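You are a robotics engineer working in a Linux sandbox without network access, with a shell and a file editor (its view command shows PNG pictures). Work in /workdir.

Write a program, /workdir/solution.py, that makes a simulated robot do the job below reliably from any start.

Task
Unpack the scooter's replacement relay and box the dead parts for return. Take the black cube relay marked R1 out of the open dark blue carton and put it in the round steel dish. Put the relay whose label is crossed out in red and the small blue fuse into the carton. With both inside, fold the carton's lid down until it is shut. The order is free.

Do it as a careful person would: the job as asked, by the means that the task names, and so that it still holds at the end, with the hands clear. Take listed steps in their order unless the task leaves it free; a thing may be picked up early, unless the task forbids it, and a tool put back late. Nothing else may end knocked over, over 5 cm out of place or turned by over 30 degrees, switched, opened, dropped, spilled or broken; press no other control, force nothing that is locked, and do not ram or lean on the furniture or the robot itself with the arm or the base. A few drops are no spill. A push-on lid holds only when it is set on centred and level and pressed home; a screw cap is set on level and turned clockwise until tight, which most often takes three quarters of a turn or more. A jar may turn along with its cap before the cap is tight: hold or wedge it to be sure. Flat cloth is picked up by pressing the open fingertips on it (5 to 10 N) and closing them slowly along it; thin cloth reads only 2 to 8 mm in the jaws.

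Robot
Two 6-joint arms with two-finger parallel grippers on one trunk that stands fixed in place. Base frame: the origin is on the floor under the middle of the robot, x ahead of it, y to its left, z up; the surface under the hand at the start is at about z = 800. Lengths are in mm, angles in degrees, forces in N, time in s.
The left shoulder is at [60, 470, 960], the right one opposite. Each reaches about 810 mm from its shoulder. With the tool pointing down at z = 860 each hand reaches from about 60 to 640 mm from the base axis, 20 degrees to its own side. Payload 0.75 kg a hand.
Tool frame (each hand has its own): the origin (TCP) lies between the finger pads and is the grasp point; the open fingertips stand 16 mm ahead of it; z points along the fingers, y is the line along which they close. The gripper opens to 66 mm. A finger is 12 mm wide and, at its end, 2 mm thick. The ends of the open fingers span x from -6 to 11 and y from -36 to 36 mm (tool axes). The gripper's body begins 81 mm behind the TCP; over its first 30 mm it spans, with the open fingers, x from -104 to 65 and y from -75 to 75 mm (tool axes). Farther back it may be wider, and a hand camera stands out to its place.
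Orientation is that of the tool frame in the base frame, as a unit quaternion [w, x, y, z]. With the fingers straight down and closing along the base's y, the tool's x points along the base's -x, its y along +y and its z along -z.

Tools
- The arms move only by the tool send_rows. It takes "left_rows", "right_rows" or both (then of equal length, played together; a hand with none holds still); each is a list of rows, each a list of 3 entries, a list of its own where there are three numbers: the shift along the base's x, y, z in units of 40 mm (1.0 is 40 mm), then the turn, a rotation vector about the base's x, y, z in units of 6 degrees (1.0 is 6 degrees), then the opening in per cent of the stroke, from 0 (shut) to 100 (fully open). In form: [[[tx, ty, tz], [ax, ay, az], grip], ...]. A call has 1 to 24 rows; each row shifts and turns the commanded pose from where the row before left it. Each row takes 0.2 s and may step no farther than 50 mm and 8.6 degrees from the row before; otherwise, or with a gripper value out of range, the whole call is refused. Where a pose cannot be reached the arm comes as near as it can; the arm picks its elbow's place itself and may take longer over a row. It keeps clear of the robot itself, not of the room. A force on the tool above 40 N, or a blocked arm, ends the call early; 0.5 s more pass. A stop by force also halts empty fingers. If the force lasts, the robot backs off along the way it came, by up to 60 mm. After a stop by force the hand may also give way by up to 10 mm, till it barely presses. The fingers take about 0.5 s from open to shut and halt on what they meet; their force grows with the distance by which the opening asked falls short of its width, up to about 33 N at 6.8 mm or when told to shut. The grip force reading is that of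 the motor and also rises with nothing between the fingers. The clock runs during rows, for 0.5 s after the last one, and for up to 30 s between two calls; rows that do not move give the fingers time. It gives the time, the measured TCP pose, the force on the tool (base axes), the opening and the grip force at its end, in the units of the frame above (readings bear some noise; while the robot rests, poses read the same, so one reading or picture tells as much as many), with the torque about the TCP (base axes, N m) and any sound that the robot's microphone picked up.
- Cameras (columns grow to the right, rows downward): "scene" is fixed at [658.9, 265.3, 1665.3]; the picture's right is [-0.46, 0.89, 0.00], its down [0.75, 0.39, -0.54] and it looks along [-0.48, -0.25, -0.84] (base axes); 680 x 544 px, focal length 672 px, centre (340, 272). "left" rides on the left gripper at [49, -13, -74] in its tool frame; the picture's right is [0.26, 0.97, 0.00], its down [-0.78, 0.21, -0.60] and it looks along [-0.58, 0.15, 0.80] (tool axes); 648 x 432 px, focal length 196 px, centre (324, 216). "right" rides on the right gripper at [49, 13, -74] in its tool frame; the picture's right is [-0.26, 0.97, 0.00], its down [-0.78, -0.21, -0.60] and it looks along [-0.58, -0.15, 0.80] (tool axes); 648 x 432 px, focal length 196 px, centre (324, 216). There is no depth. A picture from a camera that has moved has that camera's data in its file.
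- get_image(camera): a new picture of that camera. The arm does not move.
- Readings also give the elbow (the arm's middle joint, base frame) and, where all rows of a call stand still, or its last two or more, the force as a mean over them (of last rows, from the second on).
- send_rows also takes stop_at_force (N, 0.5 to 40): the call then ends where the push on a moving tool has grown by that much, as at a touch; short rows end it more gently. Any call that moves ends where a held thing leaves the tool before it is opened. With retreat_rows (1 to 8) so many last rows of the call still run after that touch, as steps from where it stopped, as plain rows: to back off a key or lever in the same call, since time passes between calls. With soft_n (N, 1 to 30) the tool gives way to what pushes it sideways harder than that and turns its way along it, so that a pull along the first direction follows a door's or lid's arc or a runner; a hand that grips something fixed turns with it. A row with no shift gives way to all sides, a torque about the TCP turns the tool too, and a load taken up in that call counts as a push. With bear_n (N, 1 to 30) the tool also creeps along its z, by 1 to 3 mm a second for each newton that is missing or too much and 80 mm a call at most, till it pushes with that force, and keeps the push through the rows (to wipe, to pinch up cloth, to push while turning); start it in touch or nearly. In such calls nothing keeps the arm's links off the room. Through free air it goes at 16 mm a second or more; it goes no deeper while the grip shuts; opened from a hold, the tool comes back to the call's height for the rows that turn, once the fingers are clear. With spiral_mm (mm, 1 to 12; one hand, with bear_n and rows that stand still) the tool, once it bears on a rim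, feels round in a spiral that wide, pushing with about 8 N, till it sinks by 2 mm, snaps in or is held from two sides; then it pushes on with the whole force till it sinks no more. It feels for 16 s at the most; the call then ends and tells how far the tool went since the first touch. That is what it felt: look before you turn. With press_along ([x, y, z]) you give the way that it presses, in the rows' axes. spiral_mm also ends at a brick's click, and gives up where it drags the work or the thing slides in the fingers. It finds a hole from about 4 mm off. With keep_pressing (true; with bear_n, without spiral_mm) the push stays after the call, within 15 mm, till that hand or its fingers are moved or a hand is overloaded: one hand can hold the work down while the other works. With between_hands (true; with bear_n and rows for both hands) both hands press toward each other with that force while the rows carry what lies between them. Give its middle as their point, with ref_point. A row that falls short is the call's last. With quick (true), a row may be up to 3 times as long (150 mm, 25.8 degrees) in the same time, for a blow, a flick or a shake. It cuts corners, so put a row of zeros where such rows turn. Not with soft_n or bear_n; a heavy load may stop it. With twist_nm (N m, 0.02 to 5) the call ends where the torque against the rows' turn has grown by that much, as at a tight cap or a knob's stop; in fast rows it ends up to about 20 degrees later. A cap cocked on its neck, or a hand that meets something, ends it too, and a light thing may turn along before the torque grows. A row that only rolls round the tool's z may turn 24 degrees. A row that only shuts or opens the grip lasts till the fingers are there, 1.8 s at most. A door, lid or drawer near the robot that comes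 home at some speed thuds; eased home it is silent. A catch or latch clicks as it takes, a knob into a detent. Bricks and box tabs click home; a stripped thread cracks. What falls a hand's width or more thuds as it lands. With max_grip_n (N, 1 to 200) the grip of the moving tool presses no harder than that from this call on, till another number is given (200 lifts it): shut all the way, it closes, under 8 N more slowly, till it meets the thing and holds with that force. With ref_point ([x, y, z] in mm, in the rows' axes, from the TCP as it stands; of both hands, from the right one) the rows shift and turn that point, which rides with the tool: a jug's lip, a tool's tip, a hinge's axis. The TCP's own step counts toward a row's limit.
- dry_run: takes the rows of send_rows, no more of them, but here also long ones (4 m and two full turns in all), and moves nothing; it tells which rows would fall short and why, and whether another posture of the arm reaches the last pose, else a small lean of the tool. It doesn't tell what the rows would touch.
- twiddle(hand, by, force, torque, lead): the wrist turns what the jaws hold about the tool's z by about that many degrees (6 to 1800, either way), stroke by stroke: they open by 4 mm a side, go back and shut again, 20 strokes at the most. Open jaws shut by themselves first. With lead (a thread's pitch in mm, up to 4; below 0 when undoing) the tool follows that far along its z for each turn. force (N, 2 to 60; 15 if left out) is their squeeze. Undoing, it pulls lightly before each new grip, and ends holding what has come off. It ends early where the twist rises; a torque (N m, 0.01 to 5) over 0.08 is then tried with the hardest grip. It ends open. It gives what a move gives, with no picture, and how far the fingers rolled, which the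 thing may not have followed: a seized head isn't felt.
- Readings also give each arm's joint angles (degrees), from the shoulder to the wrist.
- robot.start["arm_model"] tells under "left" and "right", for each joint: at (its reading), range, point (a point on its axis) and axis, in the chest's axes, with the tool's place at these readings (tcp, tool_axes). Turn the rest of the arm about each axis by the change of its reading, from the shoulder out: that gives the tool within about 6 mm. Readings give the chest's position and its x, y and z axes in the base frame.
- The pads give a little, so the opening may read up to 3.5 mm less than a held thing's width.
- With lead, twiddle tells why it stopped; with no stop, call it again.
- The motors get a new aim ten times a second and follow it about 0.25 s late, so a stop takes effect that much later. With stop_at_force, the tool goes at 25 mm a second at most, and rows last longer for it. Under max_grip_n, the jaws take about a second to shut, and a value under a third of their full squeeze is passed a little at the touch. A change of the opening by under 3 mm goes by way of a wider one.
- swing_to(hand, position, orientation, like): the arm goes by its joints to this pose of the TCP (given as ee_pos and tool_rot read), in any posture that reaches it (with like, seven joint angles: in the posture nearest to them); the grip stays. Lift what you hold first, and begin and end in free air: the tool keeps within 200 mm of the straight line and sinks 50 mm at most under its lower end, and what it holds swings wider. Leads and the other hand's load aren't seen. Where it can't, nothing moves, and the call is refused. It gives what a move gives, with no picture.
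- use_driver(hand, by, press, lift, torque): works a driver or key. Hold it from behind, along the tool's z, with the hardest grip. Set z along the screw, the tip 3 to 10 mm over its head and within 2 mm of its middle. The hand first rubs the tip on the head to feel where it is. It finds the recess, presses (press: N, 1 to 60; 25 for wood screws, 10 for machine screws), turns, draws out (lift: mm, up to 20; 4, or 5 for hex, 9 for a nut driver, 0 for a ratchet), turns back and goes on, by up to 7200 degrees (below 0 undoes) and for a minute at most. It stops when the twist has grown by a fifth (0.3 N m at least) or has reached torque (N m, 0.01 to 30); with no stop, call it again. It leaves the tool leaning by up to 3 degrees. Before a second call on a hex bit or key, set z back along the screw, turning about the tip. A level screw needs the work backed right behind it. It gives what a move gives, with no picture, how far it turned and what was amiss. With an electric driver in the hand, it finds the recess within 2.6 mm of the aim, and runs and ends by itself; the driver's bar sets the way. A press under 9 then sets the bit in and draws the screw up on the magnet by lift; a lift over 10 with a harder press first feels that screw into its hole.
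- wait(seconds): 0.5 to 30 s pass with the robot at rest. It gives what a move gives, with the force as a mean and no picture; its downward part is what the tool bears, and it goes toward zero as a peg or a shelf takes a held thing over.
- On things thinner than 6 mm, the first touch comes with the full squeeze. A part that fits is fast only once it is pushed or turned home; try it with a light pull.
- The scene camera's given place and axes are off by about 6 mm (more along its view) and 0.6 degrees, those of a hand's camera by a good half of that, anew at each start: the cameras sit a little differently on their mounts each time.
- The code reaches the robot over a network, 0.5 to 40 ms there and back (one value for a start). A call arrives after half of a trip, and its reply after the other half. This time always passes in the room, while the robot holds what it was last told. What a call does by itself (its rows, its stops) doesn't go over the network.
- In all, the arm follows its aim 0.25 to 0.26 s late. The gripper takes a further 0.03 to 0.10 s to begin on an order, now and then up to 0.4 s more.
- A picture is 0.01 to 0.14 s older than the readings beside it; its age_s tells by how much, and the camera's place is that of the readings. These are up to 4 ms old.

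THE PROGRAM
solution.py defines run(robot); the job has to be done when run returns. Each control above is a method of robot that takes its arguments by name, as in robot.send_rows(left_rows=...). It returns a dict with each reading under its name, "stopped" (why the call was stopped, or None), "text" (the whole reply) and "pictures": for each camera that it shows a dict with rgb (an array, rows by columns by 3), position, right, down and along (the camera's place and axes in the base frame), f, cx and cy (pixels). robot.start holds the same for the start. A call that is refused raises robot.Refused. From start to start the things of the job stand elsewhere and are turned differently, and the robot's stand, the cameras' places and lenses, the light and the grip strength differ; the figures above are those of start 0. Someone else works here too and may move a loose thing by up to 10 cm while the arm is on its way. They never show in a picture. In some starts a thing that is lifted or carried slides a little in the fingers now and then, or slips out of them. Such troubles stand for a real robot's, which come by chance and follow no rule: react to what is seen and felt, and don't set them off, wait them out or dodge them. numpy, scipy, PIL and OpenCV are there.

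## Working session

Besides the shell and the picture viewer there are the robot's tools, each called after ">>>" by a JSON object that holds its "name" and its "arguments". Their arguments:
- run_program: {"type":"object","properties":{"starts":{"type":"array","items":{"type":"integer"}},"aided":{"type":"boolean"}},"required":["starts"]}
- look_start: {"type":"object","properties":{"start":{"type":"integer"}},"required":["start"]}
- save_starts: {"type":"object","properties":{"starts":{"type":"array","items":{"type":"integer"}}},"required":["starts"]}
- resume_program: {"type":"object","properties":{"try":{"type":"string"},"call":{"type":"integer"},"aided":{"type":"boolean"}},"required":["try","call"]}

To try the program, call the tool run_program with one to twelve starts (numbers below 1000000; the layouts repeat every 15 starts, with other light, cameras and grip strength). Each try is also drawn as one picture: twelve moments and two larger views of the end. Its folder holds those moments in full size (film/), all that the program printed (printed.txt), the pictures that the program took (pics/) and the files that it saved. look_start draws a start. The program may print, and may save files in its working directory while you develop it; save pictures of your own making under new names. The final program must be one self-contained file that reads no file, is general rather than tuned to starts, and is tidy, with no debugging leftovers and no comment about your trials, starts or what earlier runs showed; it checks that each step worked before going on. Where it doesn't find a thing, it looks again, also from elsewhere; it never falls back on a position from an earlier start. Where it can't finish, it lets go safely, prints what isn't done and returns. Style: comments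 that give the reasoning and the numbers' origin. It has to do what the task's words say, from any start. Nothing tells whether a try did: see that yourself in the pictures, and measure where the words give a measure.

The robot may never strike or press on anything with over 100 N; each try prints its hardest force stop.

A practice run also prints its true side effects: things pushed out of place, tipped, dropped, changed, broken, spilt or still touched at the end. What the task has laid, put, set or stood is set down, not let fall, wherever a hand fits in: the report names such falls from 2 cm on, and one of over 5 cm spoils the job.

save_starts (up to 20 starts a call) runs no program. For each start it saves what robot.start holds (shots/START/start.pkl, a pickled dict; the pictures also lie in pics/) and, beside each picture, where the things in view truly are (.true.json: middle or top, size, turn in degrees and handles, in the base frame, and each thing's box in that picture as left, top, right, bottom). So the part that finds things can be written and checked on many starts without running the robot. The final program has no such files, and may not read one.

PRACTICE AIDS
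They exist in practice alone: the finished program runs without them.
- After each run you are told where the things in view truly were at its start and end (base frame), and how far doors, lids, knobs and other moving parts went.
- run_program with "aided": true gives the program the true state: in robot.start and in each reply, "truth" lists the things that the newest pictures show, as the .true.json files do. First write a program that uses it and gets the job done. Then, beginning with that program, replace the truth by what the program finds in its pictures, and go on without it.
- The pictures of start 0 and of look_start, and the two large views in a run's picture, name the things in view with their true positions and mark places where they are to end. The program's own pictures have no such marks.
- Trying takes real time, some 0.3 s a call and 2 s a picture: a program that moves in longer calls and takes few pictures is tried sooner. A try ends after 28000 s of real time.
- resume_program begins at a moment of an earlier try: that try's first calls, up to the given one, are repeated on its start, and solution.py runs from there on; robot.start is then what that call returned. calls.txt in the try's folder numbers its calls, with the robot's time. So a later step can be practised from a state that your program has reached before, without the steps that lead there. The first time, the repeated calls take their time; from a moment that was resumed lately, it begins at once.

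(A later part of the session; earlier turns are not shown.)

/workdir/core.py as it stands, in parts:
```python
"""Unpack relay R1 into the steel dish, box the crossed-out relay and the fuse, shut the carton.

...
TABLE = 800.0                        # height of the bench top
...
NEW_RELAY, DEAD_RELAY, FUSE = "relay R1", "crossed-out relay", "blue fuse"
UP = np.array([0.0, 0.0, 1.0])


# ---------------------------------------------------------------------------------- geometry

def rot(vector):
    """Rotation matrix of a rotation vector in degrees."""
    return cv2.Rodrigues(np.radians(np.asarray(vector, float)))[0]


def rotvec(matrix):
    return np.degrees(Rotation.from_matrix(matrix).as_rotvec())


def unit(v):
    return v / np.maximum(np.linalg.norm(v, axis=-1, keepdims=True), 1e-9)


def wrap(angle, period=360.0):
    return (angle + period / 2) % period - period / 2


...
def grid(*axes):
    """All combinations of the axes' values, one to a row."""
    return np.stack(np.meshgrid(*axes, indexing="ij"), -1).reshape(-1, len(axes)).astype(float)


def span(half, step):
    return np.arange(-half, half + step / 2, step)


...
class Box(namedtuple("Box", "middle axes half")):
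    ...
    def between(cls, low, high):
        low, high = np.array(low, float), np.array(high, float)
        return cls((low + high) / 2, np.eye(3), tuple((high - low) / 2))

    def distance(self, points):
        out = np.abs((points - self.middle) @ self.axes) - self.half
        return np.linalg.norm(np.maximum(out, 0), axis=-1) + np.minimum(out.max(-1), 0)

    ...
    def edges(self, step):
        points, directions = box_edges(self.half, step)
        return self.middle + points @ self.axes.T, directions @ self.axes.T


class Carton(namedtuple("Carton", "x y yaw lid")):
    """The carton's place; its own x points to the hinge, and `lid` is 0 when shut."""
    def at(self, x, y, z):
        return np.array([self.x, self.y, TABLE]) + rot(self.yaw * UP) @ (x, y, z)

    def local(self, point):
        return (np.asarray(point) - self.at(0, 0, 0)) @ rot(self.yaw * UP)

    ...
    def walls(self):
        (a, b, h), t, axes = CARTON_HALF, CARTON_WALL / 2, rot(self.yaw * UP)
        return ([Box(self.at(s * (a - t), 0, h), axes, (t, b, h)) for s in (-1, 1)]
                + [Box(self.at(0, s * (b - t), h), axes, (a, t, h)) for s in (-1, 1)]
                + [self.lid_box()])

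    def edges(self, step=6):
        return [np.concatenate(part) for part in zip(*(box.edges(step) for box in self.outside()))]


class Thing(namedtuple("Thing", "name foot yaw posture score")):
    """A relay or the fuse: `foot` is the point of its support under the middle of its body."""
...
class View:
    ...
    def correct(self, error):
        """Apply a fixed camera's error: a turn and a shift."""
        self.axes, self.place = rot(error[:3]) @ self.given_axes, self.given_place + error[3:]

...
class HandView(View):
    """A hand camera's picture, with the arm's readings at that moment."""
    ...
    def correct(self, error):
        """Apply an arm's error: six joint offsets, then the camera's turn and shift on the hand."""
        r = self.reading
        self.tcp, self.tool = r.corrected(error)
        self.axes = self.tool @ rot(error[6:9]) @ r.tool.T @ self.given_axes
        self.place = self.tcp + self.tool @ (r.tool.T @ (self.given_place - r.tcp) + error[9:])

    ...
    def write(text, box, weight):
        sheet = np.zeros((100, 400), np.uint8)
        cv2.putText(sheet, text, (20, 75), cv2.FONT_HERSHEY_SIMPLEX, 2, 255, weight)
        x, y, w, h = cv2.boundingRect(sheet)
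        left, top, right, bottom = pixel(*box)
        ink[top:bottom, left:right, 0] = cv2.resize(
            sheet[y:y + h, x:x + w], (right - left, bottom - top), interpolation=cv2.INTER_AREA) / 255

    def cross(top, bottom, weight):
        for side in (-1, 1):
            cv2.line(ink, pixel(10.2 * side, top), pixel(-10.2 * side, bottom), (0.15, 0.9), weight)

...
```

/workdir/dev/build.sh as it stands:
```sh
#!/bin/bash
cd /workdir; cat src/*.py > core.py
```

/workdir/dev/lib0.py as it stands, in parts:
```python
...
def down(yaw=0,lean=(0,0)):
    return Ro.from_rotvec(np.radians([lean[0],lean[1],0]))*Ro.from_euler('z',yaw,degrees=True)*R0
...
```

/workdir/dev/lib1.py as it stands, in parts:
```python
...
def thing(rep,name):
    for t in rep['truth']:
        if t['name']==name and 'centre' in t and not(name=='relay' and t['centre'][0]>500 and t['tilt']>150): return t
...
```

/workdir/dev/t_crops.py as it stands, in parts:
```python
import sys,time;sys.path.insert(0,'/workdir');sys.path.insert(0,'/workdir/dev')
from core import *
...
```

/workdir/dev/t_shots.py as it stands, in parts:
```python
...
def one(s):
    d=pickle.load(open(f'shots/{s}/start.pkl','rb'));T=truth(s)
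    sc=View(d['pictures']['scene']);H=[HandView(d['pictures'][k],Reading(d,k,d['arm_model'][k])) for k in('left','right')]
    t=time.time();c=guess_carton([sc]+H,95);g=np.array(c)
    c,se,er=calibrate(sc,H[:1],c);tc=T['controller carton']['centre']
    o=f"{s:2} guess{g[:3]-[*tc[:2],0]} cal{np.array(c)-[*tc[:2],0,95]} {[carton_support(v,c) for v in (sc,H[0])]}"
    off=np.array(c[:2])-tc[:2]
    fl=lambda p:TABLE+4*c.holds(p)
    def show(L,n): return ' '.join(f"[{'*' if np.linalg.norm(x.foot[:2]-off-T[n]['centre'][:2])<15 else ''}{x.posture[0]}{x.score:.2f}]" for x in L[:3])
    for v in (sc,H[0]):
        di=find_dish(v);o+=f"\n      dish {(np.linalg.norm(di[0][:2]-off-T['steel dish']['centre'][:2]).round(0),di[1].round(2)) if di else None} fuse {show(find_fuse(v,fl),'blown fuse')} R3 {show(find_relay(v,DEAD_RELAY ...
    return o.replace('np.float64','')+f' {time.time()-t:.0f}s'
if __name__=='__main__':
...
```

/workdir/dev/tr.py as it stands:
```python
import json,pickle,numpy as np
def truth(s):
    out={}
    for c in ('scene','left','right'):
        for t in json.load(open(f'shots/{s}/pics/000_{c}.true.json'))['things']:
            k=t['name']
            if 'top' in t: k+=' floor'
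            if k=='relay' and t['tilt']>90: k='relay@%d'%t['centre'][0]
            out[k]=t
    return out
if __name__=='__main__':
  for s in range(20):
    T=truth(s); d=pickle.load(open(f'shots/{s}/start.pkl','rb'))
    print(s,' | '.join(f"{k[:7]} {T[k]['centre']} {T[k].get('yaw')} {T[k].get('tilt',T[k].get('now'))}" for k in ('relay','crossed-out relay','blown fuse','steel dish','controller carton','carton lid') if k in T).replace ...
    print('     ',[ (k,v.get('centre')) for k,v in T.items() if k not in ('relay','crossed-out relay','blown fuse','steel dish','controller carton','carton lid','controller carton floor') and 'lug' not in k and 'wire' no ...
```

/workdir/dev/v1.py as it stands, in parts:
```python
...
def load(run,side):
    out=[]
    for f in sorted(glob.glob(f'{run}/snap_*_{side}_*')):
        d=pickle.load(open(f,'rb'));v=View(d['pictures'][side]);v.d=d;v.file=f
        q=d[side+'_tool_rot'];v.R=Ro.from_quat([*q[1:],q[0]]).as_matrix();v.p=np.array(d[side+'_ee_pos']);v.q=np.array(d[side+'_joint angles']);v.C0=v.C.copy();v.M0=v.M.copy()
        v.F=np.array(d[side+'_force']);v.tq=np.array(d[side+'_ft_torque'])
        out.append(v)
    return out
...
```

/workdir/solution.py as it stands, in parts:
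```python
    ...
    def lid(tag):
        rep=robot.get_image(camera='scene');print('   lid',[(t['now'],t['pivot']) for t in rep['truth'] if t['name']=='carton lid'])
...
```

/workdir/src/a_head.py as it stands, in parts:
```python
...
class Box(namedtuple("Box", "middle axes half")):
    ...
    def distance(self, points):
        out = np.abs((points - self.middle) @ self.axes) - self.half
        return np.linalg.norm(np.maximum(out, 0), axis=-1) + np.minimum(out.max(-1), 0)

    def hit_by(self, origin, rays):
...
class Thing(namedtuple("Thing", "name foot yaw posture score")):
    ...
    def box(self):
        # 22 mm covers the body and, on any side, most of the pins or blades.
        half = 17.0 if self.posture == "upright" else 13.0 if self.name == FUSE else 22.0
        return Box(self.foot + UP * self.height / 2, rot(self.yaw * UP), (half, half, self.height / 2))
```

```bash
cd /workdir && cat > src/c_arm.py <<'E'
# ---------------------------------------------------------------------------------- the arms

class Setback(Exception):
    """A step did not work; the job goes on by looking at how things stand."""


def attitude(heading, lean=0.0, side=0.0):
    """The tool pointing down with its x toward `heading`; the fingers then lean toward that
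    heading by `lean` and to the left of it by `side`."""
    return rot(heading * UP) @ rot([side, -lean, 0]) @ np.diag([1.0, -1.0, -1.0])


class Reading:
    """What a reply tells about one arm."""

    def __init__(self, reply, side, model):
        w, x, y, z = reply[side + "_tool_rot"]
        self.tcp = np.array(reply[side + "_ee_pos"], float)
        self.tool = Rotation.from_quat([x, y, z, w]).as_matrix()
        self.width = float(reply[side + "_gripper_width"])
        self.lift = float(reply[side + "_force"][2])
        # Each joint's axis, and how far a degree about it moves the tool (joint 2 is a dummy).
        turn, shift, axes, points = np.eye(3), np.array(reply["chest position"], float), [], []
        for j in (0, 1, 3, 4, 5, 6):
            axes.append(turn @ model["axis"][j])
            points.append(turn @ model["point"][j] + shift)
            step = rot(axes[-1] * (reply[side + "_joint angles"][j] - model["at"][j]))
            turn, shift = step @ turn, step @ (shift - points[-1]) + points[-1]
        self.joint_axes = np.array(axes)
        self.joint_levers = np.radians(np.cross(axes, self.tcp - np.array(points)))
        self.shoulder = points[1]

    def corrected(self, error):
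        """The tool's true place and attitude, given the joints' offsets."""
        return self.tcp + error[:6] @ self.joint_levers, rot(error[:6] @ self.joint_axes) @ self.tool


class Arm:
    """One arm, moved in calibrated coordinates.  Its joints stick, by up to 20 mm at the tool, so
    every move is made from the measured pose and repeated until it has arrived."""

    def __init__(self, robot, side):
        self.robot, self.side, self.sign = robot, side, 1 if side == "left" else -1
        self.model = robot.start["arm_model"][side]
        self.reading = Reading(robot.start, side, self.model)
        self.error, self.calibrated = np.zeros(12), False
        self.opening = self.reading.width
        self.held_width = None    # the jaws' width on the thing that they hold ...
        self.held_foot = None     # ... and where its foot is, in the tool frame

    @property
    def tcp(self):
        return self.reading.corrected(self.error)[0]

    @property
    def tool(self):
        return self.reading.corrected(self.error)[1]

    def posture(self, tcp, tool):
        """For a pose: the wrist's distance from the shoulder, its pitch and roll, and the arm's
        bearing.  The lengths are those of robot.start["arm_model"]."""
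        upper, fore, hand = 306.0, 300.0, 200.0
        way = tcp - hand * tool[:, 2] - self.reading.shoulder
        reach, bearing = np.linalg.norm(way), np.arctan2(way[1], way[0])
        slope = np.arcsin(way[2] / reach) - np.arccos(
            np.clip((reach ** 2 + fore ** 2 - upper ** 2) / (2 * fore * reach), -1, 1))
        forearm = np.array([np.cos(slope) * np.cos(bearing), np.cos(slope) * np.sin(bearing), np.sin(slope)])
        hinge = np.cross(forearm, tool[:, 2])
        return (reach, *np.degrees([np.arccos(forearm @ tool[:, 2]),
                                    np.arctan2(hinge @ tool[:, 0], hinge @ tool[:, 1]), bearing]))

    def tilt_and_heading(self, tcp, tool):
        """An attitude as a tilt from the vertical and a heading.  The heading is counted on through
        the wrist's range, so that blending two of them never crosses the roll's stop."""
        axis = np.cross(-UP, tool[:, 2])
        tilt = unit(axis) * np.degrees(np.arctan2(np.linalg.norm(axis), -tool[2, 2]))
        x = rot(-tilt) @ tool[:, 0]
        _, _, roll, bearing = self.posture(tcp, tool)
        near = bearing - 180 - roll
        return np.r_[tilt, near + wrap(np.degrees(np.arctan2(x[1], x[0])) - near)]

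    def path(self, start, end, step=30.0):
        """Poses from one pose to another, at most `step` and 8 degrees apart (a row may turn 8.6)."""
        a, b = self.tilt_and_heading(*start), self.tilt_and_heading(*end)
        turn = np.linalg.norm((b - a)[:3]) + abs(b - a)[3]
        n = int(np.ceil(max(np.linalg.norm(end[0] - start[0]) / step, turn / 8, 1)))
        return [(tcp, rot(angles[:3]) @ attitude(angles[3]))
                for tcp, angles in zip(np.linspace(start[0], end[0], n + 1), np.linspace(a, b, n + 1))]

    def send(self, steps):
        """Play steps of (shift, turn); a force stop or a lost part is a setback."""
        rows = [[list(map(float, shift / 40)), list(map(float, turn / 6)),
                 float(np.clip(100 * self.opening / STROKE, 0, 100))] for shift, turn in steps]
        for first in range(0, len(rows), 24):
            reply = self.robot.send_rows(**{self.side + "_rows": rows[first:first + 24]})
            self.reading = Reading(reply, self.side, self.model)
            if self.held_width is not None and self.reading.width < 0.5 * self.held_width:
                self.held_width = None
                raise Setback("it slipped out of the fingers")
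            if reply["stopped"]:
                raise Setback(f"the {self.side} arm {reply['stopped']}")

    def shift(self, way):
        self.send([(np.asarray(way, float), np.zeros(3))])

    def jaws(self, opening):
        self.opening = opening
        self.shift((0, 0, 0))

    def move(self, tcp, tool, within=6.0, step=30.0):
        """Go to a pose in a straight line; `within` None makes one attempt only."""
        for _ in range(6):
            poses = self.path((self.tcp, self.tool), (tcp, tool), step)
            self.send([(q - p, rotvec(b @ a.T)) for (p, a), (q, b) in zip(poses, poses[1:])])
            miss = np.linalg.norm(tcp - self.tcp)
            if within is None or miss < within:
                return
        if miss > within + 10:
            raise Setback(f"the {self.side} arm does not get there")

    def rise(self, z):
        """Straight up: the first 20 mm only reverse the joints' friction, so no other motion may
        be mixed in till the hand has come up."""
        for _ in range(5):
            if self.tcp[2] > z - 5:
                return
            n = int((z - self.tcp[2]) / 20) + 1
            self.send([(UP * (z + 5 - self.tcp[2]) / n, np.zeros(3))] * n)

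    def lower(self, tcp, tool, beyond=0.0):
        """Go down to a pose, and on by `beyond`, in steps that shrink to 2.5 mm.  Stops at a touch,
        takes the push off again, and tells whether there was one.

        Friction alone reads 5 to 10 N, so a touch is this: the hand stays behind its steps, and
        the force has grown over what it was while the hand still slid."""
        sliding, behind = 12.0, 0.0
        for _ in range(60):
            height = self.tcp[2]
            if height < tcp[2] - beyond + 1:
                break
            left = height - tcp[2]
            step = np.clip(0.4 * left, 2.5, 12)
            # Sideways errors are taken out on the way, but not where that could drag the thing.
            steer = 0.6 if left > 8 and behind < 2 else 0.0
            self.send([(np.r_[steer * (tcp - self.tcp)[:2], -step],
                        steer * np.clip(rotvec(tool @ self.tool.T), -4, 4))])
            sunk = height - self.tcp[2]
            behind = max(behind + step - sunk, 0.0)
            if behind > 3 and sunk < 0.7 * step and self.reading.lift > sliding + 3.5:
                self.shift(UP * min(behind + 1, 12))
                return True
            if sunk > 0.7 * step:
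                sliding, behind = self.reading.lift, 0.0
        return False

    def picture(self):
        view = HandView(self.robot.get_image(camera=self.side)["pictures"][self.side], self.reading)
        view.correct(self.error)
        return view


E
cat > src/d_plan.py <<'E'
# ---------------------------------------------------------------------------------- planning

# How a hand takes a thing or sets it down: the pose, and what speaks against it.
Plan = namedtuple("Plan", "cost tcp tool lean")


@functools.lru_cache(None)
def hand_points(opening):
    """Points on the hand's outside (tool frame), measured in pictures of it."""
    points = []
    for z in np.arange(TIP[2], -81, -6.0):   # the fingers grow wider and thicker up to z = -55
        back, front, thick = (np.interp(z, (-55, TIP[2]), ends) for ends in ((-27, -2), (31, 8), (32, 3)))
        points.append(grid(np.linspace(back, front, 4),
                           np.outer((-1, 1), opening / 2 + np.linspace(0, thick, 3)).ravel(), [z]))
    for low, high in (((-32, -75, -111), (32, 75, -81)),     # the rail
                      ((-110, -28, -150), (-32, 28, -81)),   # the mount behind it
                      ((32, -25, -95), (65, 25, -72)),       # the camera
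                      ((-40, -40, -235), (40, 40, -111))):   # the wrist
        box = Box.between(low, high)
        points.append(np.r_[box.edges(10)[0], grid(*zip(low, high))])
    return np.concatenate(points)


def clearance(tcp, tool, opening, obstacles, held_foot=None):
    """The least distance from the hand, and from what it holds, to the obstacles."""
    points = tcp + hand_points(round(opening)) @ tool.T
    if held_foot is not None:
        points = np.r_[points, tcp + tool @ held_foot + grid(span(16, 8), span(16, 8), (2, 20))]
    return min(box.distance(points).min() for box in obstacles)


def pose_cost(arm, tcp, tool, opening, obstacles, held_foot=None):
    """What speaks against going straight down to this pose; infinite if it can't be done."""
    reach, pitch, roll, _ = np.transpose([arm.posture(p, tool) for p in (tcp, hover(tcp))])
    # The arm is straight at 606 mm, and sticks ever harder from 540 on.  The wrist's stops are at
    # 126 and 175 degrees, less what the calibration adds.
    if reach.max() > 590 or pitch.max() > 118 or np.abs(roll).max() > 166:
        return np.inf
    room = min(clearance(p, tool, opening, obstacles, held_foot) for p in np.linspace(tcp, hover(tcp), 4))
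    if room < 2:
        return np.inf
    turn = roll[0] - arm.posture(arm.tcp, arm.tool)[2]
    return (max(reach.max() - 520, 0) / 20) ** 2 + (max(20 - room, 0) / 4) ** 2 + abs(turn) / 90


def hover(tcp):
    return np.r_[tcp[:2], TRAVEL_HEIGHT]


def grasps(arm, thing, obstacles):
    """The ways to take a thing from above, the best first.  The hand leans only about the line
    along which it closes, so the pads stay flat on the thing."""
    plans = []
    if thing.name == FUSE:   # across its width, with the fingertips on the support
        turns, leans, easy, point = (0, 180), span(20, 5), 8, thing.foot
    else:   # across two sides without pins, with the fingertips 20 mm down the body
        turns = (0, 180) if thing.posture == "lying" else (0, 90, 180, 270)
        leans, easy, point = span(25, 5), 20, thing.foot + UP * (thing.height - 12)
    for turn, lean in itertools.product(turns, leans):
        tool = attitude(thing.yaw + turn, lean)
        tcp = point - tool @ (TIP if thing.name == FUSE else TIP - (0, 0, 8))
        cost = pose_cost(arm, tcp, tool, OPENING[thing.name], obstacles) + (lean / easy) ** 2
        plans.append(Plan(cost, tcp, tool, lean))
    return sorted((plan for plan in plans if plan.cost < np.inf), key=lambda plan: plan.cost)


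def placing(arm, name, lean, held_foot, spots, obstacles):
    """The best way to set a held thing down on one of the spots.  With the lean that it was taken
    with, it stands as it stood; the flat fuse may be 10 degrees off that."""
    best = Plan(np.inf, None, None, lean)
    for heading, extra in itertools.product(range(-180, 180, 15), (0, 10) if name == FUSE else (0,)):
        tool = attitude(heading, lean + extra)
        for spot in spots:
            tcp = spot - tool @ held_foot
            cost = pose_cost(arm, tcp, tool, OPENING[name], obstacles, held_foot) + extra / 10
            if cost < best.cost:
                best = Plan(cost, tcp, tool, lean)
    return best


def route(arm, end, carton, obstacles):
    """Poses that lead to `end`: straight if there is room, else round the front of the lid."""
    start = (arm.tcp, arm.tool)
    held = arm.held_foot if arm.held_width is not None else None
    room = lambda pose: clearance(*pose, arm.reading.width, obstacles, held)
    enough = min(30, room(start) - 3, room(end) - 3)
    stops = [np.r_[carton.at(x, y, 0)[:2], max(start[0][2], end[0][2])]
             for x, y in ((-50, arm.sign * 220), (-70, arm.sign * 60), (130, arm.sign * 260))]
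    routes = [[end]] + [[(stop, tool), end] for stop in stops for tool in (end[1], start[1])]
    routes += [[(a, start[1]), (b, end[1]), end] for a, b in itertools.product(stops, repeat=2)]
    rooms = []
    for poses in routes:
        rooms.append(min(room(pose) for a, b in zip([start] + poses, poses) for pose in arm.path(a, b, 12)))
        if rooms[-1] >= enough:
            break
    if max(rooms) < min(enough, 5):
        raise Setback(f"there is no free way for the {arm.side} hand")
    return routes[int(np.argmax(rooms))]


E
python - <<'E'
p='/workdir/src/a_head.py';s=open(p).read()
s=s.replace('''UP = np.array([0.0, 0.0, 1.0])
''','''UP = np.array([0.0, 0.0, 1.0])

STROKE = 66.0
TIP = np.array([3.0, 0.0, 16.5])     # the middle between the fingers' ends, in the tool frame
OPENING = {NEW_RELAY: 46.0, DEAD_RELAY: 46.0, FUSE: 35.0}   # 8 mm to spare on each side
TRAVEL_HEIGHT = TABLE + 140          # a carried relay's pins then clear the carton's rim by 30 mm
''')
open(p,'w').write(s)
E
cat > dev/t_plan.py <<'E'
import sys,time;sys.path.insert(0,'/workdir');sys.path.insert(0,'/workdir/dev')
from core import *
import pickle,types
from tr import truth
np.set_printoptions(precision=0,suppress=True,linewidth=200)
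for s in range(15):
    d=pickle.load(open(f'shots/{s}/start.pkl','rb'));T=truth(s);rb=types.SimpleNamespace(start=d)
    L,R=Arm(rb,'left'),Arm(rb,'right')
    c=Carton(*T['controller carton']['centre'][:2],0,95)
    th={NEW_RELAY:Thing(NEW_RELAY,np.r_[T['relay']['centre'][:2],804],-90,'upright',1),
        FUSE:Thing(FUSE,np.r_[np.add(T['blown fuse']['centre'][:2],[-3,0]),800],0,'flat',1),
        DEAD_RELAY:Thing(DEAD_RELAY,np.r_[T['crossed-out relay']['centre'][:2],800],T['crossed-out relay']['yaw'],'upright',1)}
    o=f'{s:2}';t=time.time()
    for n,a in ((NEW_RELAY,L),(FUSE,R),(DEAD_RELAY,R)):
        ob=c.walls()+[x.box() for k,x in th.items() if k!=n]
        spots=[np.r_[T['steel dish']['centre'][:2],803]] if n==NEW_RELAY else [c.at(x,y,4) for x,y in grid((-30,-10,10),span(36,18))]
        best=None
        for g in grasps(a,th[n],ob)[:6]:
            if best and g.cost>best[0]:break
            hf=g.tool.T@(th[n].foot-g.tcp);p=placing(a,n,g.lean,hf,spots,ob)
            if best is None or g.cost+p.cost<best[0]:best=(g.cost+p.cost,g,p,hf)
        _,g,p,hf=best
        hd=lambda q:np.degrees(np.arctan2(q.tool[1,0],q.tool[0,0]))
        o+=f" | g{g.cost:.1f} h{hd(g):.0f} l{g.lean:.0f} r{a.posture(g.tcp,g.tool)[0]:.0f} c{clearance(g.tcp,g.tool,OPENING[n],ob):.0f}"
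        if p.tcp is None: o+=' NONE';continue
        o+=f" p{p.cost:.1f} h{hd(p):.0f} r{a.posture(p.tcp,p.tool)[0]:.0f} c{clearance(p.tcp,p.tool,OPENING[n],ob,hf):.0f} {c.local(p.tcp+p.tool@hf)[:2]}"
        th[n]=th[n]._replace(foot=p.tcp+p.tool@hf,yaw=hd(p))
    print(o,f'{time.time()-t:.0f}s',flush=True)
E
dev/build.sh; OMP_NUM_THREADS=1 timeout 550 python dev/t_plan.py
```

```text
 0 | g2.1 h0 l5 r500 c23 p0.0 h-150 r405 c43 [ 47. 212.] | g2.6 h180 l-10 r398 c16 p9.7 h-90 r527 c10 [-10. -36.] | g2.6 h113 l25 r440 c17 p11.8 h90 r510 c7 [-10.   0.] 6s
 1 | g3.8 h0 l20 r517 c23 p0.1 h-120 r349 c144 [ -1. 273.] | g0.1 h180 l0 r379 c21 p3.8 h0 r510 c18 [-10. -18.] | g0.6 h140 l15 r335 c117 p8.1 h90 r529 c11 [-10.  36.] 12s
 2 | g3.8 h0 l20 r517 c23 p0.0 h-120 r305 c191 [-33. 317.] | g0.1 h180 l0 r379 c26 p3.8 h0 r510 c18 [-10. -18.] | g0.6 h135 l15 r419 c73 p8.1 h90 r529 c11 [-10.  36.] 12s
 3 | g3.8 h0 l20 r517 c23 p0.0 h-135 r319 c122 [-65. 257.] | g0.1 h180 l0 r379 c26 p3.8 h0 r510 c18 [-10. -18.] | g0.6 h-165 l-10 r380 c68 p11.5 h-90 r550 c12 [-10.  36.] 13s
 4 | g3.8 h0 l20 r517 c23 p0.0 h-135 r379 c116 [  7. 261.] | g0.1 h180 l0 r379 c26 p3.8 h0 r510 c18 [-10. -18.] | g0.5 h122 l10 r460 c79 p10.3 h90 r544 c12 [-10.  36.] 14s
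 5 | g6.2 h0 l25 r531 c18 p0.0 h-120 r368 c181 [-23. 301.] | g0.2 h180 l0 r412 c26 p7.2 h0 r535 c18 [-10. -18.] | g0.7 h180 l10 r499 c49 p20.0 h75 r552 c6 [-10.  18.] 8s
 6 | g3.8 h0 l20 r517 c23 p0.0 h-135 r467 c58 [ 71. 191.] | g0.0 h180 l0 r379 c26 p3.7 h0 r510 c18 [-10. -18.] | g0.5 h-166 l-10 r330 c122 p11.3 h-90 r550 c12 [-10.  36.] 13s
 7 | g2.1 h0 l5 r500 c23 p0.0 h-150 r359 c83 [  7. 238.] | g0.1 h180 l0 r418 c26 p9.4 h90 r522 c11 [-10. -36.] | g1.3 h125 l20 r501 c29 p12.1 h90 r541 c10 [-10.  18.] 5s
 8 | g2.8 h0 l15 r506 c29 p0.0 h-120 r343 c156 [-33. 289.] | g0.1 h180 l0 r449 c26 p14.9 h90 r550 c11 [-10. -36.] | g0.6 h169 l-15 r398 c154 p28.0 h-105 r567 c4 [-10.   0.] 2s
 9 | g3.8 h0 l20 r517 c23 p0.0 h-120 r359 c178 [ 22. 307.] | g0.1 h180 l0 r379 c26 p3.8 h0 r510 c18 [-10. -18.] | g0.7 h168 l-15 r341 c81 p8.7 h-90 r534 c12 [-10.  36.] 13s
10 | g2.1 h0 l5 r499 c23 p0.0 h-150 r311 c95 [-42. 252.] | g0.1 h180 l0 r418 c26 p9.4 h90 r522 c11 [-10. -36.] | g0.6 h-170 l-10 r459 c64 p20.8 h-105 r559 c7 [-10.   0.] 5s
11 | g2.8 h0 l15 r506 c29 p0.0 h-135 r400 c94 [ -2. 240.] | g0.1 h180 l0 r448 c26 p14.8 h90 r550 c11 [-10. -36.] | g0.7 h129 l15 r465 c114 p23.3 h90 r567 c7 [-10.   0.] 2s
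12 | g3.8 h0 l20 r517 c23 p0.0 h-135 r387 c82 [ -4. 223.] | g0.1 h180 l0 r379 c26 p3.8 h0 r510 c18 [-10. -18.] | g1.2 h87 l15 r455 c41 p8.1 h90 r529 c11 [-10.  36.] 13s
13 | g6.3 h0 l25 r531 c18 p0.0 h-135 r424 c75 [-26. 204.] | g0.1 h180 l0 r412 c26 p7.0 h0 r534 c18 [-10. -18.] | g0.6 h-160 l-10 r430 c50 p20.3 h-105 r557 c7 [-10.  18.] 8s
14 | g6.2 h0 l25 r531 c18 p0.0 h-135 r474 c30 [ 13. 170.] | g0.1 h180 l0 r412 c26 p7.1 h0 r534 c18 [-10. -18.] | g1.0 h141 l-15 r500 c42 p15.0 h-90 r561 c12 [-10.  36.] 8s
```

```bash
cd /workdir && python - <<'E'
p='/workdir/src/d_plan.py';s=open(p).read()
old=s[s.index("def pose_cost"):s.index("def route")]
new='''def hover(tcp):
    return np.r_[tcp[:2], TRAVEL_HEIGHT]


def strain(arm, tcp, tool):
    """What the arm has against a pose and the one above it; infinite if it can't take them."""
    reach, pitch, roll, _ = np.transpose([arm.posture(p, tool) for p in (tcp, hover(tcp))])
    # The arm is straight at 606 mm, and sticks ever harder from 540 on.  The wrist's stops are at
    # 126 and 175 degrees, less what the calibration adds.
    if reach.max() > 592 or pitch.max() > 118 or np.abs(roll).max() > 166:
        return np.inf
    turn = roll[0] - arm.posture(arm.tcp, arm.tool)[2]
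    return ((np.maximum(reach - (530, 560), 0) / 20) ** 2).sum() + abs(turn) / 120


def best_plans(arm, plans, opening, obstacles, held_foot=None, spare=0.0):
    """Adds to each plan's cost the arm's strain and any lack of room on the way down.  Gives the
    best one and those within `spare` of it, in order."""
    plans = [plan._replace(cost=plan.cost + strain(arm, plan.tcp, plan.tool)) for plan in plans]
    good, least = [], 100.0
    for plan in sorted(plans, key=lambda plan: plan.cost):
        if plan.cost > least + spare:
            break
        room = min(clearance(tcp, plan.tool, opening, obstacles, held_foot)
                   for tcp in np.linspace(plan.tcp, hover(plan.tcp), 4))
        if room > 2:
            good.append(plan._replace(cost=plan.cost + (max(20 - room, 0) / 4) ** 2))
            least = min(least, good[-1].cost)
    return sorted((plan for plan in good if plan.cost <= least + spare), key=lambda plan: plan.cost)


def grasps(arm, thing, obstacles):
    """The good ways to take a thing from above.  The hand leans only about the line along which it
    closes, so the pads stay flat on the thing."""
    if thing.name == FUSE:   # across its width, with the fingertips on the support
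        turns, leans, easy, point, pad = (0, 180), span(20, 5), 8, thing.foot, TIP
    else:   # across two sides without pins, with the fingertips 20 mm down the body
        turns = (0, 180) if thing.posture == "lying" else (0, 90, 180, 270)
        leans, easy, point, pad = span(25, 5), 15, thing.foot + UP * (thing.height - 12), TIP - 8 * UP
    tools = [(attitude(thing.yaw + turn, lean), lean) for turn, lean in itertools.product(turns, leans)]
    return best_plans(arm, [Plan((lean / easy) ** 2, point - tool @ pad, tool, lean) for tool, lean in tools],
                      OPENING[thing.name], obstacles, spare=12)


def placing(arm, name, lean, held_foot, spots, obstacles):
    """The best way to set a held thing down on one of the spots, or None.  With the lean that it
    was taken with, it stands as it stood; the flat fuse may be 10 degrees off that."""
    plans = []
    for heading, extra in itertools.product(range(-180, 180, 15), (0, 10) if name == FUSE else (0,)):
        tool = attitude(heading, lean + extra)
        plans += [Plan(extra / 10, spot - tool @ held_foot, tool, lean) for spot in spots]
    return next(iter(best_plans(arm, plans, OPENING[name], obstacles, held_foot)), None)


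def transfer(arm, thing, spots, obstacles):
    """The grasp that is best together with the placing that it allows, or None."""
    ends, best = {}, None
    for grasp in grasps(arm, thing, obstacles):
        if best and grasp.cost >= best.cost:
            break
        if grasp.lean not in ends:
            ends[grasp.lean] = placing(arm, thing.name, grasp.lean, (thing.foot - grasp.tcp) @ grasp.tool,
                                       spots, obstacles)
        if ends[grasp.lean] and (not best or grasp.cost + ends[grasp.lean].cost < best.cost):
            best = grasp._replace(cost=grasp.cost + ends[grasp.lean].cost)
    return best


'''
s=s.replace(old,new).replace("grid(span(16, 8), span(16, 8), (2, 20))","grid(span(12, 6), span(12, 6), (2, 20))")
open(p,'w').write(s)
p='/workdir/src/a_head.py';s=open(p).read()
s=s.replace("13.0 if self.name == FUSE","10.0 if self.name == FUSE")
open(p,'w').write(s)
p='/workdir/dev/t_plan.py';s=open(p).read()
old=s[s.index("        best=None"):s.index("        hd=lambda")]
s=s.replace(old,"        g=transfer(a,th[n],spots,ob);hf=g.tool.T@(th[n].foot-g.tcp);p=placing(a,n,g.lean,hf,spots,ob)\n").replace("grid((-30,-10,10),span(36,18))","grid((-30,-10,10),span(36,12))")
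open(p,'w').write(s)
E
dev/build.sh; OMP_NUM_THREADS=1 timeout 550 python dev/t_plan.py
```

```text
 0 | g1.6 h0 l5 r500 c23 p0.0 h-150 r405 c43 [ 47. 212.] | g6.6 h0 l10 r395 c17 p3.1 h0 r549 c18 [-10. -24.] | g10.5 h113 l25 r440 c17 p6.8 h15 r550 c12 [10. 12.] 11s
 1 | g2.0 h0 l10 r533 c31 p0.0 h-135 r358 c121 [ -1. 273.] | g1.5 h180 l0 r379 c21 p1.5 h-15 r534 c19 [-10. -12.] | g4.1 h140 l15 r335 c117 p3.1 h30 r529 c15 [10. 24.] 16s
 2 | g1.9 h0 l10 r533 c31 p0.0 h-135 r311 c167 [-33. 317.] | g1.5 h180 l0 r379 c26 p1.5 h-15 r534 c19 [-10. -12.] | g4.1 h135 l15 r419 c73 p3.1 h30 r529 c15 [10. 24.] 16s
 3 | g1.9 h0 l10 r534 c31 p0.0 h-150 r324 c104 [-65. 257.] | g1.5 h180 l0 r379 c26 p1.5 h-15 r534 c19 [-10. -12.] | g4.4 h105 l15 r392 c94 p3.1 h30 r529 c15 [10. 24.] 15s
 4 | g2.0 h0 l10 r534 c31 p0.1 h-150 r380 c105 [  7. 261.] | g1.5 h180 l0 r379 c26 p1.5 h-15 r534 c19 [-10. -12.] | g4.2 h122 l15 r461 c86 p3.1 h30 r529 c15 [10. 24.] 13s
 5 | g3.4 h0 l20 r539 c23 p0.0 h-120 r366 c175 [-23. 301.] | g2.5 h180 l5 r425 c23 p2.0 h0 r540 c19 [-10. -24.] | g5.1 h180 l15 r514 c49 p3.8 h30 r554 c19 [10. 24.] 9s
 6 | g1.9 h0 l10 r534 c31 p0.0 h-150 r470 c30 [ 71. 191.] | g1.4 h180 l0 r379 c26 p1.4 h-15 r534 c19 [-10. -12.] | g4.3 h104 l15 r347 c151 p3.0 h30 r529 c15 [10. 24.] 13s
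 7 | g1.6 h0 l5 r500 c23 p0.0 h-150 r359 c83 [  7. 238.] | g4.1 h180 l0 r418 c26 p4.1 h0 r549 c18 [-10. -24.] | g8.1 h125 l15 r502 c23 p6.9 h90 r551 c11 [-10.  12.] 10s
 8 | g1.7 h0 l5 r527 c23 p0.0 h-135 r342 c135 [-33. 289.] | g8.7 h180 l0 r449 c26 p8.7 h90 r550 c11 [-10. -36.] | g10.9 h169 l20 r496 c161 p8.9 h45 r553 c11 [10.  0.] 9s
 9 | g1.9 h0 l10 r534 c31 p0.0 h-135 r364 c150 [ 22. 307.] | g1.5 h180 l0 r379 c26 p1.5 h-15 r534 c19 [-10. -12.] | g4.3 h168 l15 r412 c93 p3.1 h30 r529 c15 [10. 24.] 12s
10 | g1.6 h0 l5 r499 c23 p0.0 h-150 r311 c95 [-42. 252.] | g4.1 h180 l0 r418 c26 p4.1 h0 r549 c18 [-10. -24.] | g8.2 h100 l15 r465 c101 p6.9 h90 r551 c11 [-10.  12.] 9s
11 | g1.7 h0 l5 r527 c23 p0.1 h-150 r393 c85 [ -2. 240.] | g8.7 h180 l0 r448 c26 p8.6 h90 r550 c11 [-10. -36.] | g10.6 h129 l20 r468 c121 p8.8 h45 r553 c11 [10.  0.] 9s
12 | g1.9 h0 l10 r534 c31 p0.0 h-150 r392 c76 [ -4. 223.] | g1.5 h180 l0 r379 c26 p1.5 h-15 r534 c19 [-10. -12.] | g4.6 h87 l15 r455 c41 p3.1 h30 r529 c15 [10. 24.] 10s
13 | g3.4 h0 l20 r539 c23 p0.0 h-135 r421 c71 [-26. 204.] | g2.3 h180 l5 r425 c23 p1.9 h0 r540 c19 [-10. -24.] | g5.0 h110 l15 r447 c66 p3.7 h30 r553 c19 [10. 24.] 11s
14 | g3.4 h0 l20 r539 c23 p0.0 h-150 r489 c22 [ 13. 170.] | g2.4 h180 l5 r425 c23 p1.9 h0 r540 c19 [-10. -24.] | g5.1 h141 l15 r541 c87 p3.7 h30 r554 c19 [10. 24.] 10s
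```

```bash
cd /workdir && ls -la src && python - <<'E'
p='/workdir/src/c_arm.py';s=open(p).read()
old=s[s.index("    def posture(self"):s.index("    def tilt_and_heading")]
new='''    def posture(self, tcp, tool):
        """For a pose, or many: the wrist's distance from the shoulder, its pitch and roll, and the
        arm's bearing.  The lengths are those of robot.start["arm_model"]."""
        upper, fore, hand = 306.0, 300.0, 200.0
        x, y, z = np.moveaxis(tool, -1, 0)
        way = tcp - hand * z - self.reading.shoulder
        reach, bearing = np.linalg.norm(way, axis=-1), np.arctan2(way[..., 1], way[..., 0])
        slope = np.arcsin(way[..., 2] / reach) - np.arccos(
            np.clip((reach ** 2 + fore ** 2 - upper ** 2) / (2 * fore * reach), -1, 1))
        forearm = np.stack([np.cos(slope) * np.cos(bearing), np.cos(slope) * np.sin(bearing), np.sin(slope)], -1)
        hinge = np.cross(forearm, z)
        return (reach, *np.degrees([np.arccos((forearm * z).sum(-1)),
                                    np.arctan2((hinge * x).sum(-1), (hinge * y).sum(-1)), bearing]))

'''
s=s.replace(old,new);open(p,'w').write(s)
p='/workdir/src/d_plan.py';s=open(p).read()
old=s[s.index("def hover"):s.index("def grasps")]
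new='''def hover(tcp):
    return tcp * (1, 1, 0) + UP * TRAVEL_HEIGHT


def strain(arm, tcp, tool, limit):
    """What the arm has against these poses; infinite where it can't take them.  It is straight at
    606 mm and sticks ever harder on the way there, which counts from `limit` on.  The wrist's stops
    are at 126 and 175 degrees, less what the calibration adds."""
    reach, pitch, roll, _ = arm.posture(tcp, tool)
    turn = np.abs(roll - arm.posture(arm.tcp, arm.tool)[2])
    return np.where((reach < 592) & (pitch < 118) & (np.abs(roll) < 166),
                    (np.maximum(reach - limit, 0) / 20) ** 2 + turn / 240, np.inf)


def best_plans(arm, plans, opening, obstacles, held_foot=None, spare=0.0):
    """Adds to each plan's cost the arm's strain and any lack of room on the way down.  Gives the
    best one and those within `spare` of it, in order."""
    costs, tcps, tools, _ = map(np.array, zip(*plans))
    costs = costs + strain(arm, tcps, tools, 530) + strain(arm, hover(tcps), tools, 560)
    good, least = [], 100.0
    for k in np.argsort(costs):
        if costs[k] > least + spare:
            break
        room = clearance(np.linspace(tcps[k], hover(tcps[k]), 4), tools[k], opening, obstacles, held_foot)
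        if room > 2:
            good.append(plans[k]._replace(cost=costs[k] + (max(20 - room, 0) / 4) ** 2))
            least = min(least, good[-1].cost)
    return sorted((plan for plan in good if plan.cost <= least + spare), key=lambda plan: plan.cost)


'''
s=s.replace(old,new)
old=s[s.index("def clearance"):s.index("def hover")]
new='''def clearance(tcps, tool, opening, obstacles, held_foot=None):
    """The least distance from the hand, and from what it holds, to the obstacles."""
    points = hand_points(round(opening)) @ tool.T
    if held_foot is not None:
        points = np.r_[points, tool @ held_foot + grid(span(12, 6), span(12, 6), (2, 20))]
    points = (points + np.reshape(tcps, (-1, 1, 3))).reshape(-1, 3)
    return min(box.distance(points).min() for box in obstacles)


'''
s=s.replace(old,new);open(p,'w').write(s)
p='/workdir/src/a_head.py';s=open(p).read()
s=s.replace('''        out = np.abs((points - self.middle) @ self.axes) - self.half
        return np.linalg.norm(np.maximum(out, 0), axis=-1) + np.minimum(out.max(-1), 0)
''','''        out = np.maximum(np.abs((points - self.middle) @ self.axes) - self.half, 0)
        return np.sqrt(out ** 2 @ np.ones(3))
''')
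open(p,'w').write(s)
E
dev/build.sh; OMP_NUM_THREADS=1 timeout 550 python dev/t_plan.py | cut -c1-240 | sed -n '1p;6p;9p;15p'
```

```text
total 56
drwxr-xr-x 2 agent agent  4096 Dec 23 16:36 .
drwxr-xr-x 8 agent agent  4096 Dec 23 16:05 ..
-rw-r--r-- 1 agent agent  6260 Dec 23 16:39 a_head.py
-rw-r--r-- 1 agent agent 21614 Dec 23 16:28 b_vision.py
-rw-r--r-- 1 agent agent  7955 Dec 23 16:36 c_arm.py
-rw-r--r-- 1 agent agent  6335 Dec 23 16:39 d_plan.py
 0 | g1.6 h0 l5 r500 c23 p0.0 h-150 r405 c43 [ 47. 212.] | g6.7 h0 l10 r395 c17 p3.1 h0 r549 c18 [-10. -24.] | g10.6 h113 l25 r440 c17 p6.8 h15 r550 c12 [10. 12.] 2s
 5 | g3.5 h0 l20 r539 c23 p0.0 h-120 r366 c175 [-23. 301.] | g2.5 h180 l5 r425 c23 p2.0 h0 r540 c19 [-10. -24.] | g5.1 h180 l15 r514 c49 p3.8 h30 r554 c19 [10. 24.] 2s
 8 | g1.7 h0 l5 r527 c23 p0.0 h-135 r342 c135 [-33. 289.] | g8.8 h180 l0 r449 c26 p8.7 h90 r550 c11 [-10. -36.] | g10.9 h169 l20 r496 c161 p8.9 h45 r553 c11 [10.  0.] 2s
14 | g3.4 h0 l20 r539 c23 p0.0 h-150 r489 c22 [ 13. 170.] | g2.4 h180 l5 r425 c23 p1.9 h0 r540 c19 [-10. -24.] | g5.1 h141 l15 r541 c87 p3.7 h30 r554 c19 [10. 24.] 3s
```

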